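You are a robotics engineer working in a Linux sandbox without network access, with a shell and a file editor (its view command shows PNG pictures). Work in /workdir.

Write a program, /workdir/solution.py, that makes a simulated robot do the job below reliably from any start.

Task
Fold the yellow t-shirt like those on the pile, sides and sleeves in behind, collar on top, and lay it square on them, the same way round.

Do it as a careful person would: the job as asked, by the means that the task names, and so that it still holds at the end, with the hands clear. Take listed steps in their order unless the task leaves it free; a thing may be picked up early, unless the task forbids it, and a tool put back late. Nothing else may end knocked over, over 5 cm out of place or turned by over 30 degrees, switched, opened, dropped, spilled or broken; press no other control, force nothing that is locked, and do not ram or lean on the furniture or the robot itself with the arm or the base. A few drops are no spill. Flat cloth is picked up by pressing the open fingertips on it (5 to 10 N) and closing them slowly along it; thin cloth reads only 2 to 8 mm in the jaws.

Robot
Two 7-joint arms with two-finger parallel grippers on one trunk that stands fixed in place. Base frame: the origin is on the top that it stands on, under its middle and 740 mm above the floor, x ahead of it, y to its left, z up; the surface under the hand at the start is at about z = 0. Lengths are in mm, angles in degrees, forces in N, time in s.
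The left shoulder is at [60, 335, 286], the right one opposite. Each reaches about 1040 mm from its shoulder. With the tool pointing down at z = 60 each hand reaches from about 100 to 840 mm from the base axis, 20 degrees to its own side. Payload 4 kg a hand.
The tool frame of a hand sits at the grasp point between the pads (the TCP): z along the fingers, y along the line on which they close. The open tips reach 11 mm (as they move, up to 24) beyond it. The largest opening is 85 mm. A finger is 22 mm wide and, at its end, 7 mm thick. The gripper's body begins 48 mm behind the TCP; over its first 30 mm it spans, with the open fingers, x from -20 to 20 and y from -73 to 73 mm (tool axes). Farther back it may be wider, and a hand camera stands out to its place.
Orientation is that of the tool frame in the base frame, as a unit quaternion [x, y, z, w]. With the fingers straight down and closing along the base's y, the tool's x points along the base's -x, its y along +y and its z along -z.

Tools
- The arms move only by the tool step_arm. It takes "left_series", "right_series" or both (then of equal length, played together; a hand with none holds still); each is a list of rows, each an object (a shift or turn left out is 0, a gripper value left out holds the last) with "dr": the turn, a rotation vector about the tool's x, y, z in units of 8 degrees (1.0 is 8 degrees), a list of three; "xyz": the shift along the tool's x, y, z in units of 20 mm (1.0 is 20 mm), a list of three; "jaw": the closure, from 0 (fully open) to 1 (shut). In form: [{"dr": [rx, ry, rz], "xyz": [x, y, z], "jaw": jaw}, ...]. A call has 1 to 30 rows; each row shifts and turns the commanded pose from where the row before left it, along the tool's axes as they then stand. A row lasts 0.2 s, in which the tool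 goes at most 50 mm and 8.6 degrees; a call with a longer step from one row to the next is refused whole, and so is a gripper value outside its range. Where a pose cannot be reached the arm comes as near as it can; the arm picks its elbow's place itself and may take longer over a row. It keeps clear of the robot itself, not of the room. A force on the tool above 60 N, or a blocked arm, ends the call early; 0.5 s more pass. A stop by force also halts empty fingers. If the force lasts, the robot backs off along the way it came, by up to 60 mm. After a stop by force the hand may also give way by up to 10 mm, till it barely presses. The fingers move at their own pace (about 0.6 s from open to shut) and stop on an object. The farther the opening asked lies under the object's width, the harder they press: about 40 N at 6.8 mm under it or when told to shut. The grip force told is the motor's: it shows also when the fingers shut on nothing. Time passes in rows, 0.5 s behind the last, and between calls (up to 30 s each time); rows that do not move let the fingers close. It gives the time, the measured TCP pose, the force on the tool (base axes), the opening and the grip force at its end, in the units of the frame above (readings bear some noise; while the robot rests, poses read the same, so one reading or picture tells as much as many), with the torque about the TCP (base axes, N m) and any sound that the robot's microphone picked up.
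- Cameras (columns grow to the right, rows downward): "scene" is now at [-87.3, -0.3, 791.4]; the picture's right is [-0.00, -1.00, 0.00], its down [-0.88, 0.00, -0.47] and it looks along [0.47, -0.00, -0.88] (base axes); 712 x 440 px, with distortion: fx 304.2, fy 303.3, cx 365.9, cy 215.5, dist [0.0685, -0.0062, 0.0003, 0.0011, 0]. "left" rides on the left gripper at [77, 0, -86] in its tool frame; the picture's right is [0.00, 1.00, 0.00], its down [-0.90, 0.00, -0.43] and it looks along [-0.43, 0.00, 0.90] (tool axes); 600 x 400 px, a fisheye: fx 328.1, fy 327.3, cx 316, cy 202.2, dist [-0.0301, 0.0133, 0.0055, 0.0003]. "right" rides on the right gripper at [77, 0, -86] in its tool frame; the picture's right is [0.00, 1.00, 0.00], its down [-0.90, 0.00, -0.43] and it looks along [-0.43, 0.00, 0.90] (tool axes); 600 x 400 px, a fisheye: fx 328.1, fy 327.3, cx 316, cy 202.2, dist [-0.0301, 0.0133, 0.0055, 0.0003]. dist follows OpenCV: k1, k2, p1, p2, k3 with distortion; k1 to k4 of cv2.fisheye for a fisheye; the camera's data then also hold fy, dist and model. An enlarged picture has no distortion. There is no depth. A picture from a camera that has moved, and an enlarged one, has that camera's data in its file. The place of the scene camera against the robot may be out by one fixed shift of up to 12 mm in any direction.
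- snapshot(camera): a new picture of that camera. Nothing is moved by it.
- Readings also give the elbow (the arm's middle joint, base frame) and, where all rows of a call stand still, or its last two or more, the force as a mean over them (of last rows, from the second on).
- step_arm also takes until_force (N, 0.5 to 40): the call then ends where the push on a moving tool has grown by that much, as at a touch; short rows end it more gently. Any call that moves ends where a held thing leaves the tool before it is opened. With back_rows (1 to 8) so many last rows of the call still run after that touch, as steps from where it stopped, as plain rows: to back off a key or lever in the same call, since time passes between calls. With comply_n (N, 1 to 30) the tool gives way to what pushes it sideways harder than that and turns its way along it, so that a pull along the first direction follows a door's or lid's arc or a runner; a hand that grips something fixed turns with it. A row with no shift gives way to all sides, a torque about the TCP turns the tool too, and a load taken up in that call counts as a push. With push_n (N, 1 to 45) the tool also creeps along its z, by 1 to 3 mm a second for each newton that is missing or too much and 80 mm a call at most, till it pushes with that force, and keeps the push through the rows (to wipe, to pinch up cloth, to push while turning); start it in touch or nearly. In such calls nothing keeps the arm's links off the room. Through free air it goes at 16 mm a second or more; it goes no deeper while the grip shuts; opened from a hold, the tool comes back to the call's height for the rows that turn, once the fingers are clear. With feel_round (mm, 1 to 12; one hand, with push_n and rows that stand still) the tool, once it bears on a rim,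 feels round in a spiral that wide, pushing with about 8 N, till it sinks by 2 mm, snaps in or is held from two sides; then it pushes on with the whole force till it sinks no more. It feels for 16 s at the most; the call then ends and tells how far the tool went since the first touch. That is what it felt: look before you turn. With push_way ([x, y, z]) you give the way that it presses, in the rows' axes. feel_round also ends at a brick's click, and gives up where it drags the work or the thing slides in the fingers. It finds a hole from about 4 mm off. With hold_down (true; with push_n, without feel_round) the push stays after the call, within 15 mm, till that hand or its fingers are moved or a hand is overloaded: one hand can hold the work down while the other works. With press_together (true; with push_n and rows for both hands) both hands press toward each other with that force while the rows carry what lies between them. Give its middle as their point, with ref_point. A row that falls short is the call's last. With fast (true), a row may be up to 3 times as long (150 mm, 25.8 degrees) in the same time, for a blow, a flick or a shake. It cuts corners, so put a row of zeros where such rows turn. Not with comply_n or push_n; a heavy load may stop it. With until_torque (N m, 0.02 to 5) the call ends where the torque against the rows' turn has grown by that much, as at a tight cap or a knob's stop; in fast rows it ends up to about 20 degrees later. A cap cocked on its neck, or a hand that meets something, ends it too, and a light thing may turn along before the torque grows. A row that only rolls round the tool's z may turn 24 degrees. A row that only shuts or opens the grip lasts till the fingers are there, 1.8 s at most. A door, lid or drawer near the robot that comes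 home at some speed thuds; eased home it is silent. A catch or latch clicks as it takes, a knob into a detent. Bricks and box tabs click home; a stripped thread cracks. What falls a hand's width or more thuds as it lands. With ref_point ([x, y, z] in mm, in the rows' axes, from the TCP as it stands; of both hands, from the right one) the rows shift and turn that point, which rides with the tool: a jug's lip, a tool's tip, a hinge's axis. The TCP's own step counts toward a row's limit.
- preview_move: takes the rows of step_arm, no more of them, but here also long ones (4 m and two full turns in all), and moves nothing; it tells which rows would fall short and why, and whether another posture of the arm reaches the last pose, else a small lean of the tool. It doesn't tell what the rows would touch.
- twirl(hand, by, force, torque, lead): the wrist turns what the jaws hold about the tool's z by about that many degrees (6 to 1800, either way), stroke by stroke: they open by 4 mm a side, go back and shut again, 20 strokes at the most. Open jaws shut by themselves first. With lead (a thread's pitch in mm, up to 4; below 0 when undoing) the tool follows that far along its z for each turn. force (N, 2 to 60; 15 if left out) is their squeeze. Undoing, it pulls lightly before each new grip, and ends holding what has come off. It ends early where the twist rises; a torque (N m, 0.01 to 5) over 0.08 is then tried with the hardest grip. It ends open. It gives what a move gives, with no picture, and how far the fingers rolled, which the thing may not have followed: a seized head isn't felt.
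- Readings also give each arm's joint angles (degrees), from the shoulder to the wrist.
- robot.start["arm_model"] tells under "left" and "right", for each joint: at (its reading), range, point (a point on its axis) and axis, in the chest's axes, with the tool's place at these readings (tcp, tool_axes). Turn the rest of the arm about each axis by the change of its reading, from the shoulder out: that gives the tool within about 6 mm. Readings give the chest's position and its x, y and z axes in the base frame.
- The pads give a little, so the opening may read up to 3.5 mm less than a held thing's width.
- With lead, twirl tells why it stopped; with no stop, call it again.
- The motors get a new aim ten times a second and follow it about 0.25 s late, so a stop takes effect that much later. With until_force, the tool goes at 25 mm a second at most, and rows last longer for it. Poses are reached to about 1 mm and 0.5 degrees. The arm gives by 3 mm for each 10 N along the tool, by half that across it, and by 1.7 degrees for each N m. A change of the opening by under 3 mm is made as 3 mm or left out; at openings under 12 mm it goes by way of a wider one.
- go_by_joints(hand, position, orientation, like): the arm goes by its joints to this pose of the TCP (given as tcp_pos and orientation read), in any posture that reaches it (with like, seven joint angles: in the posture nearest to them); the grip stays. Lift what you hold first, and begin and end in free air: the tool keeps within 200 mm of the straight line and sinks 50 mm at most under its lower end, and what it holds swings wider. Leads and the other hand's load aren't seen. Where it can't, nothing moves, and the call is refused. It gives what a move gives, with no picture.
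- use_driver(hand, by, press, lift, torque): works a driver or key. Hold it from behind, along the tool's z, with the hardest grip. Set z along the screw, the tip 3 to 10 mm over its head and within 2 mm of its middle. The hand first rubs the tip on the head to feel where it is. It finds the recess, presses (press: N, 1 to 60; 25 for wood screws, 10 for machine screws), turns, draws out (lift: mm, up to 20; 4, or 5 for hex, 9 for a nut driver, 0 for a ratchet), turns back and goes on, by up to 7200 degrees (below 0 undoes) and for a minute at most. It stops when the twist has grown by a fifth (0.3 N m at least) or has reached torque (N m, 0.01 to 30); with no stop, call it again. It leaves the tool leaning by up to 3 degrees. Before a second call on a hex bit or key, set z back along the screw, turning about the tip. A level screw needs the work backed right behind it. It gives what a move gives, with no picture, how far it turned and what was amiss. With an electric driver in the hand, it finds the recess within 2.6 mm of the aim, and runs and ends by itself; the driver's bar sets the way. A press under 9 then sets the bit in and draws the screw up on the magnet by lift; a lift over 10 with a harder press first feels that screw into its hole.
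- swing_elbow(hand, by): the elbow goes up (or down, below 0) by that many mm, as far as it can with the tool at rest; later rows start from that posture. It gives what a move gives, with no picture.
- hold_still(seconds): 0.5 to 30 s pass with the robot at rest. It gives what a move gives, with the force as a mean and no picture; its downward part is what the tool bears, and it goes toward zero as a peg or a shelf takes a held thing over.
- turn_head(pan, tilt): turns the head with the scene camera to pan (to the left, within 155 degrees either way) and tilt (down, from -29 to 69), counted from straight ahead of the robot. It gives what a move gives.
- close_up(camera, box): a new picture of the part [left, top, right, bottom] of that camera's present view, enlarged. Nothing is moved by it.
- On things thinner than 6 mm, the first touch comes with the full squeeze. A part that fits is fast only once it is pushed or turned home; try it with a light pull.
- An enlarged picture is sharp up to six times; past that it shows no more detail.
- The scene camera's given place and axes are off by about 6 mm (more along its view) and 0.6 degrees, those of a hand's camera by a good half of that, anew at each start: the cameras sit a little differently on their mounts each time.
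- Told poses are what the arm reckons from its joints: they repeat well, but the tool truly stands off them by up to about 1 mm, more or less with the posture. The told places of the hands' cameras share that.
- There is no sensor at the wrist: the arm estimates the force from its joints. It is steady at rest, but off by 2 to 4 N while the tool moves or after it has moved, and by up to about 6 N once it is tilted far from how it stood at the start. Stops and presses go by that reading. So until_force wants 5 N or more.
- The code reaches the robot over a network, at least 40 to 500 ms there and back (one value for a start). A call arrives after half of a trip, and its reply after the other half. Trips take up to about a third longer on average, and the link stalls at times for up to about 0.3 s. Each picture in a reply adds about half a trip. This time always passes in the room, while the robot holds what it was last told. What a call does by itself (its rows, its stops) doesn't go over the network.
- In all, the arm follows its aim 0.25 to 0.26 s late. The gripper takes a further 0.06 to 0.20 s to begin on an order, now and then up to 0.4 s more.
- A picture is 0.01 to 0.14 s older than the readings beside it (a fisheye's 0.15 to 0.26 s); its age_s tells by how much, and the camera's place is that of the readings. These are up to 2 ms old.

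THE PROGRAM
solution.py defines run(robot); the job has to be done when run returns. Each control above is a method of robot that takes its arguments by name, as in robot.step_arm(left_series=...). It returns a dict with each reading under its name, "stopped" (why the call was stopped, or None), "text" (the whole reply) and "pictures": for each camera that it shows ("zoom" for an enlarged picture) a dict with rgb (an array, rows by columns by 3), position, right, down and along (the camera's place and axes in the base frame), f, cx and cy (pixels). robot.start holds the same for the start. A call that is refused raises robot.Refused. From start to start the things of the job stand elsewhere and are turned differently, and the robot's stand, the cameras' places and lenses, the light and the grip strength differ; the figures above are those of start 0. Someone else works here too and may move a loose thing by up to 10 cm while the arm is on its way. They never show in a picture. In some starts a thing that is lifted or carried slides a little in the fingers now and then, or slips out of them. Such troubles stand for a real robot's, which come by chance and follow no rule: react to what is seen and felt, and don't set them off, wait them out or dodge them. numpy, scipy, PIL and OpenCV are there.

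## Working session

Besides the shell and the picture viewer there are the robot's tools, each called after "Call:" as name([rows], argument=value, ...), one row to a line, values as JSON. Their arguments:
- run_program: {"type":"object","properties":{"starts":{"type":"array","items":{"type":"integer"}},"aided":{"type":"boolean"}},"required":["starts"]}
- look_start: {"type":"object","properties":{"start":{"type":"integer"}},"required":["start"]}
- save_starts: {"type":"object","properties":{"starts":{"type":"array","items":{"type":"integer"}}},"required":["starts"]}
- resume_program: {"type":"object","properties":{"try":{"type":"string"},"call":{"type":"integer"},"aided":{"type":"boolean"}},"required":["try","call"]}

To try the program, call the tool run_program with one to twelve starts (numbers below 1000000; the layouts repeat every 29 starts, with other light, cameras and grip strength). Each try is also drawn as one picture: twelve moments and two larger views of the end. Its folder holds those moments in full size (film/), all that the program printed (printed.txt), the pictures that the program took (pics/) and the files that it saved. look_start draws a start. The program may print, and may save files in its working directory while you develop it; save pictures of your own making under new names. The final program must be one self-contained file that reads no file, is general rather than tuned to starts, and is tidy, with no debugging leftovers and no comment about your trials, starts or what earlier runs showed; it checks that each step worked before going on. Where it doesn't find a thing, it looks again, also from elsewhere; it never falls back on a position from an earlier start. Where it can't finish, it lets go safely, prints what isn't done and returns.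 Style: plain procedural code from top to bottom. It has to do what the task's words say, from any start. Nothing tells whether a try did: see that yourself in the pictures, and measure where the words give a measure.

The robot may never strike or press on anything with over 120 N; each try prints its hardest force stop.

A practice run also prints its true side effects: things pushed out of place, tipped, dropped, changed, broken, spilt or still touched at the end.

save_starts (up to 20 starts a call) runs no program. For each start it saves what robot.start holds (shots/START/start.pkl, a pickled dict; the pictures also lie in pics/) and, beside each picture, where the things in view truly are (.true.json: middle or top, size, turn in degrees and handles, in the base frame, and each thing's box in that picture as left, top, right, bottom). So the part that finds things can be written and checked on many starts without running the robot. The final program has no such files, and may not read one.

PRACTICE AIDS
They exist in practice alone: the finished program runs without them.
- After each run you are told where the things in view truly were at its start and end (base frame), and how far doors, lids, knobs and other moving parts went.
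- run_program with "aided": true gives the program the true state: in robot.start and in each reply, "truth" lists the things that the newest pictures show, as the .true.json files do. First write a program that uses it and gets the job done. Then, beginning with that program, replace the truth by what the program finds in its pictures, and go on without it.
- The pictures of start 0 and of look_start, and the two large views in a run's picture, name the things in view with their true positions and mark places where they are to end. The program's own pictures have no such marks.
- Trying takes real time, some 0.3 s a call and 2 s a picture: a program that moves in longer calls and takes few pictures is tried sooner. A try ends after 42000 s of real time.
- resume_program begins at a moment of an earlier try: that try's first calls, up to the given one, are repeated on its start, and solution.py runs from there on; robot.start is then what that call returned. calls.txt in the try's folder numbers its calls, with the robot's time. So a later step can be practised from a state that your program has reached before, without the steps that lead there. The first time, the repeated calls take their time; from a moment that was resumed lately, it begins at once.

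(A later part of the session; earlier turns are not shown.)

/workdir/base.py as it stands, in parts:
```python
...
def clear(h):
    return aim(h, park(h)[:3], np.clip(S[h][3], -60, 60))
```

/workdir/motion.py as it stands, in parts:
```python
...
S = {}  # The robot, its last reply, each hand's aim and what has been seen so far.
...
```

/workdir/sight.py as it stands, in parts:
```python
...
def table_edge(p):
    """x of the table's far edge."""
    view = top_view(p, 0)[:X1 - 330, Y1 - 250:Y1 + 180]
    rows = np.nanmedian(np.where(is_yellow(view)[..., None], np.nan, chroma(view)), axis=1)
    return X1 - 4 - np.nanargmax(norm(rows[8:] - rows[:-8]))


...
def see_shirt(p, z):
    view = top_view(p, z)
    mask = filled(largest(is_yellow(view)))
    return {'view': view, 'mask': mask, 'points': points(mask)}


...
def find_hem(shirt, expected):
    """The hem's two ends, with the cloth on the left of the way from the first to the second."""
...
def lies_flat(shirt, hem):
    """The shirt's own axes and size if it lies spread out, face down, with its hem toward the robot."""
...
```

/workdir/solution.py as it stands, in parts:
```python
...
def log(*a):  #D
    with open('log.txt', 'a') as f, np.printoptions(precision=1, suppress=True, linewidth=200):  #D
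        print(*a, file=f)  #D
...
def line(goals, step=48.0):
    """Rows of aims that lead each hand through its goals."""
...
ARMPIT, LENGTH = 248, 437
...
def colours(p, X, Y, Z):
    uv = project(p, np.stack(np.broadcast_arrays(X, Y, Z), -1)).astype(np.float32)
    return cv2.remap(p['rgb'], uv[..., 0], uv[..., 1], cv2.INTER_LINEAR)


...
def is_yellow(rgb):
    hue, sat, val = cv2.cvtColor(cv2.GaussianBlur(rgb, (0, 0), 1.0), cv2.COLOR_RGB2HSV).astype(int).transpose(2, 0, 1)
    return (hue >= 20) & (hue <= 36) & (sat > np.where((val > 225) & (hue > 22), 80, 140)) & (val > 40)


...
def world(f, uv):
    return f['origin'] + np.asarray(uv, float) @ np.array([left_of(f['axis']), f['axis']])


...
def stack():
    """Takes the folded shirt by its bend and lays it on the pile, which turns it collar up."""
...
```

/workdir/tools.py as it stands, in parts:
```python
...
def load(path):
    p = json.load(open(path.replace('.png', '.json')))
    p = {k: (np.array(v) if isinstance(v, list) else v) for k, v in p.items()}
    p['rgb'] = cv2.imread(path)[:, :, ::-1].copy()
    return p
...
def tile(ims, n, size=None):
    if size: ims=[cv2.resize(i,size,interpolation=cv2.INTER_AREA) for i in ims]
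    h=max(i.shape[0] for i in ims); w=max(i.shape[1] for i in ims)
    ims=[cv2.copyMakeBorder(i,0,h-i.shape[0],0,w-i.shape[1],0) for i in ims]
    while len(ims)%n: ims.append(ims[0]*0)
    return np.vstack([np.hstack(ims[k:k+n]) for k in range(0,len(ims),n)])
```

View /workdir/v/a.jpg

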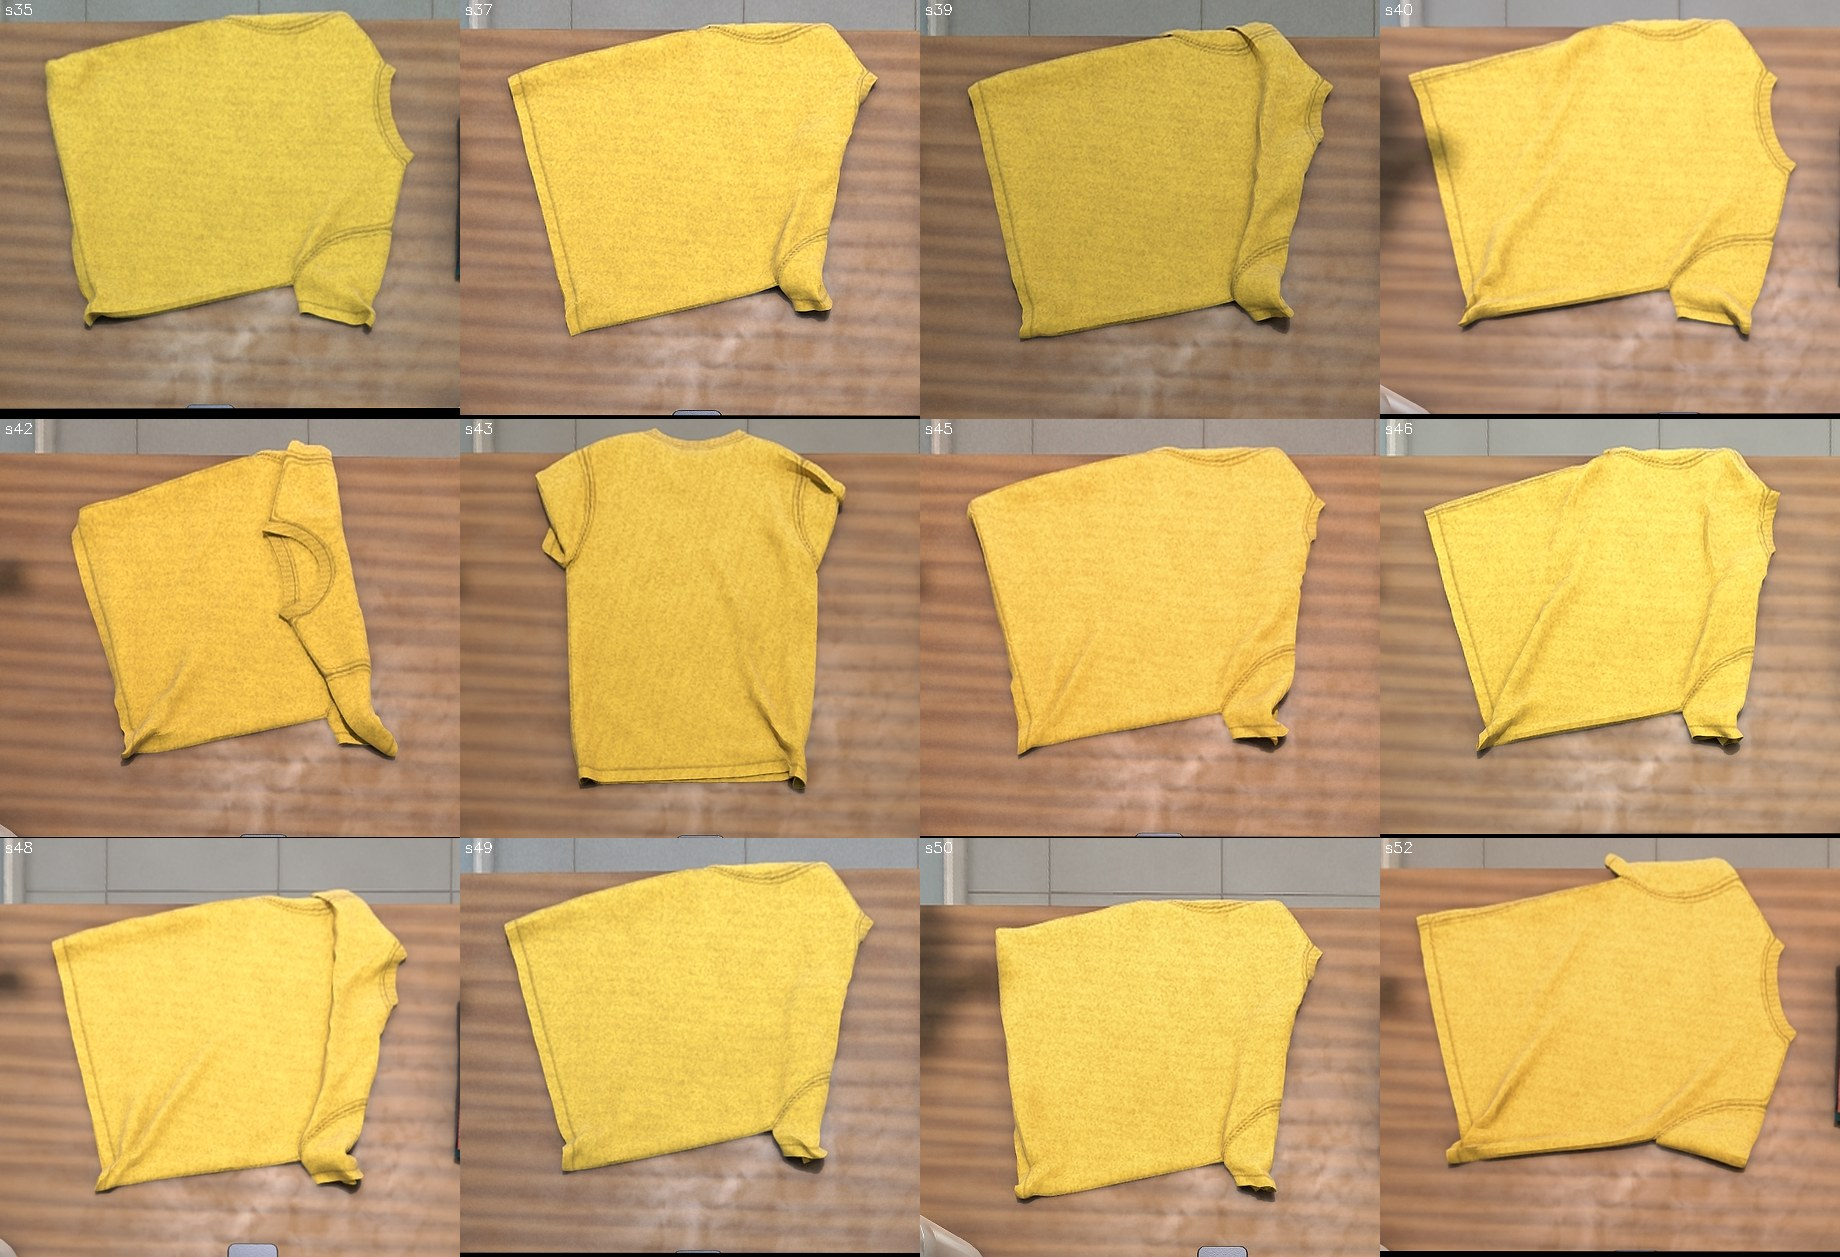

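```bash
cd /workdir; ls runs/012_start37 runs/012_start37/film; ls runs/012_start37/pics | tail -8; cat runs/012_start37/printed.txt; tail -5 runs/012_start37/calls.txt; cat tools.py; ls shots | head -3; cat shots/*/pics/*scene*.true.json | head -c 1800
```

```text
runs/012_start37:
calls.txt
film
film.png
log.txt
pics
printed.txt
solution.py

runs/012_start37/film:
00_0s.png
01_20s.png
02_36s.png
03_59s.png
04_86s.png
05_106s.png
06_133s.png
07_148s.png
08_177s.png
09_221s.png
10_246s.png
11_286s.png
124_zoom.json
124_zoom.png
128_scene.json
128_scene.png
129_zoom.json
129_zoom.png
131_right.json
131_right.png
Done: the yellow shirt lies folded on the pile, collar up.
108 278.5 s snapshot
109 279.4 s close_up
110 281.6 s step_arm
111 282.2 s snapshot
112 285.4 s go_by_joints
import numpy as np, cv2, json, pickle, glob, os
def project(p, P):
    d = np.asarray(P, float) - p['position']
    x, y, z = d @ np.asarray(p['right']), d @ np.asarray(p['down']), d @ np.asarray(p['along'])
    z = np.maximum(z, 1e-3)
    x, y = x / z, y / z
    k = p.get('dist')
    if p.get('model') == 'fisheye':
        r = np.maximum(np.hypot(x, y), 1e-9); t = np.arctan(r)
        s = t * (1 + k[0]*t**2 + k[1]*t**4 + k[2]*t**6 + k[3]*t**8) / r
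        x, y = x*s, y*s
    elif k is not None:
        r2 = np.minimum(x*x + y*y, 4); s = 1 + k[0]*r2 + k[1]*r2**2 + k[4]*r2**3
        x, y = x*s + 2*k[2]*x*y + k[3]*(r2+2*x*x), y*s + k[2]*(r2+2*y*y) + 2*k[3]*x*y
    return np.stack([p['cx'] + p['f']*x, p['cy'] + p.get('fy', p['f'])*y], -1)
def load(path):
    p = json.load(open(path.replace('.png', '.json')))
    p = {k: (np.array(v) if isinstance(v, list) else v) for k, v in p.items()}
    p['rgb'] = cv2.imread(path)[:, :, ::-1].copy()
    return p
def top(p, z=0, x0=-100, x1=700, y0=-700, y1=700, s=1.0, grid=True):
    X, Y = np.meshgrid(np.arange(x1, x0, -1/s), np.arange(y1, y0, -1/s), indexing='ij')
    uv = project(p, np.stack([X, Y, X*0+z], -1)).astype(np.float32)
    im = cv2.remap(p['rgb'], uv[..., 0], uv[..., 1], cv2.INTER_CUBIC)[:, :, ::-1].copy()
    if grid:
        for x in range(int(np.ceil(x0/100))*100, int(x1), 100):
            cv2.putText(im, str(x), (2, int((x1-x)*s)), 0, .4, (255,255,255), 1)
            for y in range(int(np.ceil(y0/100))*100, int(y1), 100):
                cv2.drawMarker(im, (int((y1-y)*s), int((x1-x)*s)), (255,255,255), 0, 6)
        for y in range(int(np.ceil(y0/100))*100, int(y1), 100):
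            cv2.putText(im, str(y), (int((y1-y)*s)-12, 12), 0, .4, (255,255,255), 1)
    return im
def tile(ims, n, size=None):
    if size: ims=[cv2.resize(i,size,interpolation=cv2.INTER_AREA) for i in ims]
    h=max(i.shape[0] for i in ims); w=max(i.shape[1] for i in ims)
    ims=[cv2.copyMakeBorder(i,0,h-i.shape[0],0,w-i.shape[1],0) for i in ims]
    while len(ims)%n: ims.append(ims[0]*0)
    return np.vstack([np.hstack(ims[k:k+n]) for k in range(0,len(ims),n)])
0
1
10
{"time_s": 0.0, "things": [{"name": "yellow t-shirt", "centre": [316.0, -20.0, 26.0], "corners": [[425.0, -63.0, 5.0], [384.0, 54.0, 31.0], [223.0, 77.0, 7.0], [275.0, -127.0, 8.0]], "top_z": 73.0, "own_corners": [[299.0, -13.0, 1.0], [329.0, -72.0, 1.0], [348.0, -110.0, 5.0], [255.0, 57.0, 1.0]], "lies_open": 0.24, "neck": [309.0, -135.0, 1.0], "box": [333, 185, 419, 251]}, {"name": "folded red t-shirt", "centre": [345.0, -381.0, 31.0], "size": [189.0, 229.0, 21.0], "yaw": 91.0, "tilt": 0, "foot_top_z": [21.0, 42.0], "box": [463, 174, 543, 244]}, {"name": "folded teal t-shirt", "centre": [335.0, -385.0, 10.0], "size": [189.0, 229.0, 21.0], "yaw": 89.0, "tilt": 0, "foot_top_z": [-2.0, 22.0], "box": [465, 191, 540, 248]}]}{"time_s": 0.0, "things": [{"name": "yellow t-shirt", "centre": [212.0, 24.0, 26.0], "corners": [[329.0, 24.0, 5.0], [248.0, 118.0, 31.0], [90.0, 80.0, 7.0], [214.0, -91.0, 8.0]], "top_z": 73.0, "own_corners": [[193.0, 25.0, 1.0], [243.0, -19.0, 1.0], [275.0, -47.0, 5.0], [127.0, 74.0, 1.0]], "lies_open": 0.24, "neck": [248.0, -85.0, 1.0], "box": [344, 192, 428, 270]}, {"name": "folded red t-shirt", "centre": [345.0, -331.0, 31.0], "size": [189.0, 229.0, 21.0], "yaw": 91.0, "tilt": 0, "foot_top_z": [21.0, 42.0], "box": [483, 168, 559, 246]}, {"name": "folded teal t-shirt", "centre": [335.0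, -335.0, 10.0], "size": [189.0, 229.0, 21.0], "yaw": 89.0, "tilt": 0, "foot_top_z": [-2.0, 22.0], "box": [481, 208, 555, 252]}]}{"time_s": 0.0, "things": [{"name": "yellow t-shirt", "centre": [220.0, 51.0, 26.0], "corners": [[328.0, 5.0, 5.0], [290.0, 123.0, 31.0], [130.0, 151.0, 7.0], [176.0, -55.0, 8.0]], "top_z": 73.0, "own_corners": [[203.0, 59.0, 1.0], [232.0, -2.0, 1.0], [250.0, -39.0, 5.0], [161.0, 130.0, 1.0]], "lies_open": 0.24, "neck": [210.0, -64.0, 1.0], "
```

```bash
cd /workdir; mkdir -p old012; cp motion.py sight.py steps.py starts.py old012/; cat > t10.py <<'E'
import sys,re,pickle
from tools import *
import solution as m
flats=[]
for d in sorted(glob.glob('runs/01[012]_start*')):
    m.S.clear(); m.S['pile sizes']=[]
    try: p0=load(sorted(glob.glob(d+'/pics/*_scene.png'))[1])
    except Exception: continue
    m.S['edge']=m.table_edge(p0)
    for z in sorted(glob.glob(d+'/pics/*_zoom.png')):
        p=load(z); sh=m.see_shirt(p,4)
        if not 115000<len(sh['points'])<170000: continue
        try:
            f=m.lies_flat(sh,m.find_hem(sh,sh['points'][np.argmin(sh['points'][:,0])]*[1,0]+[0,sh['points'][:,1].mean()]))
        except Exception as e: f=None
        if f: flats.append((z,m.S['edge'],f)); print(z,round(f['width']),round(f['length']))
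pickle.dump(flats,open('flats.pkl','wb'))
E
python t10.py | wc -l; rm -f log.txt
```

```text
65
```

```bash
cd /workdir; cat > t11.py <<'E'
import sys,re,pickle
from tools import *
import solution as m
from solution import *
flats=pickle.load(open('flats.pkl','rb'))
seen={}; 
for z,e,f in flats: seen.setdefault((z.split('/')[1],round(f['origin'][0]/6),round(f['length']/6)),(z,e,f))
flats=list(seen.values()); print(len(flats))
SEAM=np.array([[148,272],[135,297],[126,325],[124,345],[127,367],[134,390]])
def armholes(picture,f):
    v,u=np.mgrid[230:440,-200:201].astype(float)
    at=world(f,np.stack([u,v],-1))
    rgb=colours(picture,at[...,0],at[...,1],4)
    grey=np.log(cv2.GaussianBlur(rgb[...,:2].sum(2,dtype=np.float32),(0,0),2)+1)
    dark=np.minimum(cv2.morphologyEx(grey,cv2.MORPH_BLACKHAT,np.ones((1,19),np.uint8)),.15)*cv2.erode(is_yellow(rgb).astype(np.uint8),np.ones((5,5),np.uint8))
    arc=cv2.polylines(np.zeros((120,36),np.float32),[SEAM-[118,271]],False,1,7)
    out=[]
    for side in (1,-1):
        score=cv2.matchTemplate(dark[:,::side][:,285:392],arc-arc.mean(),cv2.TM_CCORR)/arc.sum()
        i,j=np.unravel_index(np.argmax(score),score.shape)
        out.append((side*(j-33),i-41,score[i,j]))
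    return np.array(out),rgb,dark
ims=[]
for z,e,f in flats:
    o,rgb,dark=armholes(load(z),f)
    print(z[5:],o.round(3).tolist(),'mid',o[:,0].mean(),'len',round(f['length']),LENGTH+o[:,1].mean())
    im=rgb[:,:,::-1].copy()
    for side,(du,dv,s) in zip((1,-1),o): 
        for q in SEAM: cv2.circle(im,(int(200+side*q[0]+du),int(q[1]+dv-230)),2,(255,0,0),-1)
    cv2.line(im,(int(200+o[:,0].mean()),150),(int(200+o[:,0].mean()),210),(0,0,255),1); cv2.line(im,(200,100),(200,150),(255,0,0),1)
    im=im[::-1,::-1].copy(); cv2.putText(im,z[5:16],(150,200),0,.45,(0,0,0),1); ims.append(im)
cv2.imwrite('v/a.jpg',cv2.resize(tile(ims,6),None,fx=.8,fy=.8,interpolation=cv2.INTER_AREA),[1,88])
E
python t11.py; rm -f log.txt
```

```text
37
010_start0/pics/052_zoom.png [[9.0, -35.0, 0.04], [20.0, -16.0, 0.047]] mid 14.5 len 437 411.5
010_start18/pics/023_zoom.png [[36.0, 12.0, 0.003], [26.0, -41.0, 0.045]] mid 31.0 len 402 422.5
010_start18/pics/052_zoom.png [[5.0, -8.0, 0.049], [6.0, 7.0, 0.045]] mid 5.5 len 437 436.5
010_start22/pics/055_zoom.png [[7.0, -17.0, 0.049], [3.0, -13.0, 0.053]] mid 5.0 len 432 422.0
010_start3/pics/056_zoom.png [[0.0, -1.0, 0.038], [-2.0, -37.0, 0.043]] mid -1.0 len 437 418.0
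010_start3/pics/072_zoom.png [[6.0, -17.0, 0.043], [1.0, -32.0, 0.04]] mid 3.5 len 429 412.5
010_start5/pics/038_zoom.png [[-33.0, -35.0, 0.002], [8.0, -40.0, 0.003]] mid -12.5 len 357 399.5
010_start5/pics/056_zoom.png [[-33.0, -9.0, 0.061], [14.0, -16.0, 0.048]] mid -9.5 len 411 424.5
010_start7/pics/055_zoom.png [[15.0, 3.0, 0.045], [9.0, 18.0, 0.047]] mid 12.0 len 437 447.5
011_start0/pics/058_zoom.png [[-1.0, -3.0, 0.055], [0.0, 12.0, 0.045]] mid -0.5 len 437 441.5
011_start1/pics/057_zoom.png [[-3.0, 2.0, 0.046], [-3.0, -4.0, 0.049]] mid -3.0 len 437 436.0
011_start12/pics/057_zoom.png [[1.0, -7.0, 0.016], [3.0, 2.0, 0.032]] mid 2.0 len 437 434.5
011_start15/pics/056_zoom.png [[2.0, -1.0, 0.05], [-1.0, -9.0, 0.04]] mid 0.5 len 437 432.0
011_start18/pics/056_zoom.png [[7.0, -4.0, 0.043], [8.0, -1.0, 0.03]] mid 7.5 len 437 434.5
011_start2/pics/057_zoom.png [[0.0, 3.0, 0.054], [3.0, -3.0, 0.036]] mid 1.5 len 437 437.0
011_start22/pics/057_zoom.png [[-3.0, 5.0, 0.042], [-5.0, -6.0, 0.049]] mid -4.0 len 437 436.5
011_start3/pics/057_zoom.png [[7.0, -10.0, 0.048], [6.0, 0.0, 0.042]] mid 6.5 len 437 432.0
011_start4/pics/073_zoom.png [[8.0, -9.0, 0.041], [9.0, 4.0, 0.039]] mid 8.5 len 437 434.5
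011_start5/pics/057_zoom.png [[0.0, 6.0, 0.052], [-3.0, 1.0, 0.049]] mid -1.5 len 437 440.5
011_start7/pics/057_zoom.png [[3.0, 7.0, 0.054], [-2.0, 5.0, 0.052]] mid 0.5 len 437 443.0
011_start9/pics/040_zoom.png [[3.0, -41.0, 0.008], [27.0, -13.0, 0.002]] mid 15.0 len 348 410.0
011_start9/pics/057_zoom.png [[15.0, -41.0, 0.009], [17.0, -23.0, 0.04]] mid 16.0 len 389 405.0
011_start9/pics/265_zoom.png [[-7.0, 13.0, 0.04], [-11.0, -1.0, 0.048]] mid -9.0 len 437 443.0
012_start35/pics/099_zoom.png [[12.0, -22.0, 0.048], [8.0, 6.0, 0.047]] mid 10.0 len 437 429.0
012_start37/pics/065_zoom.png [[1.0, 4.0, 0.057], [1.0, 8.0, 0.049]] mid 1.0 len 437 443.0
012_start39/pics/064_zoom.png [[5.0, 3.0, 0.06], [3.0, 5.0, 0.043]] mid 4.0 len 437 441.0
012_start40/pics/064_zoom.png [[7.0, 8.0, 0.045], [4.0, 5.0, 0.045]] mid 5.5 len 437 443.5
012_start40/pics/291_zoom.png [[1.0, 8.0, 0.051], [-4.0, 1.0, 0.043]] mid -1.5 len 437 441.5
012_start42/pics/064_zoom.png [[2.0, 1.0, 0.058], [2.0, -4.0, 0.032]] mid 2.0 len 437 435.5
012_start42/pics/210_zoom.png [[11.0, -15.0, 0.05], [9.0, 8.0, 0.035]] mid 10.0 len 437 433.5
012_start43/pics/064_zoom.png [[3.0, -8.0, 0.058], [2.0, 4.0, 0.029]] mid 2.5 len 437 435.0
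012_start45/pics/064_zoom.png [[-1.0, 3.0, 0.046], [-2.0, 14.0, 0.02]] mid -1.5 len 437 445.5
012_start46/pics/064_zoom.png [[1.0, -10.0, 0.046], [5.0, 9.0, 0.039]] mid 3.0 len 437 436.5
012_start48/pics/065_zoom.png [[0.0, -3.0, 0.047], [3.0, -6.0, 0.039]] mid 1.5 len 437 432.5
012_start49/pics/064_zoom.png [[4.0, -6.0, 0.053], [-20.0, -31.0, 0.03]] mid -8.0 len 437 418.5
012_start50/pics/064_zoom.png [[14.0, -41.0, 0.025], [11.0, -15.0, 0.042]] mid 12.5 len 419 409.0
012_start52/pics/197_zoom.png [[8.0, -5.0, 0.044], [8.0, 15.0, 0.039]] mid 8.0 len 437 442.0
```

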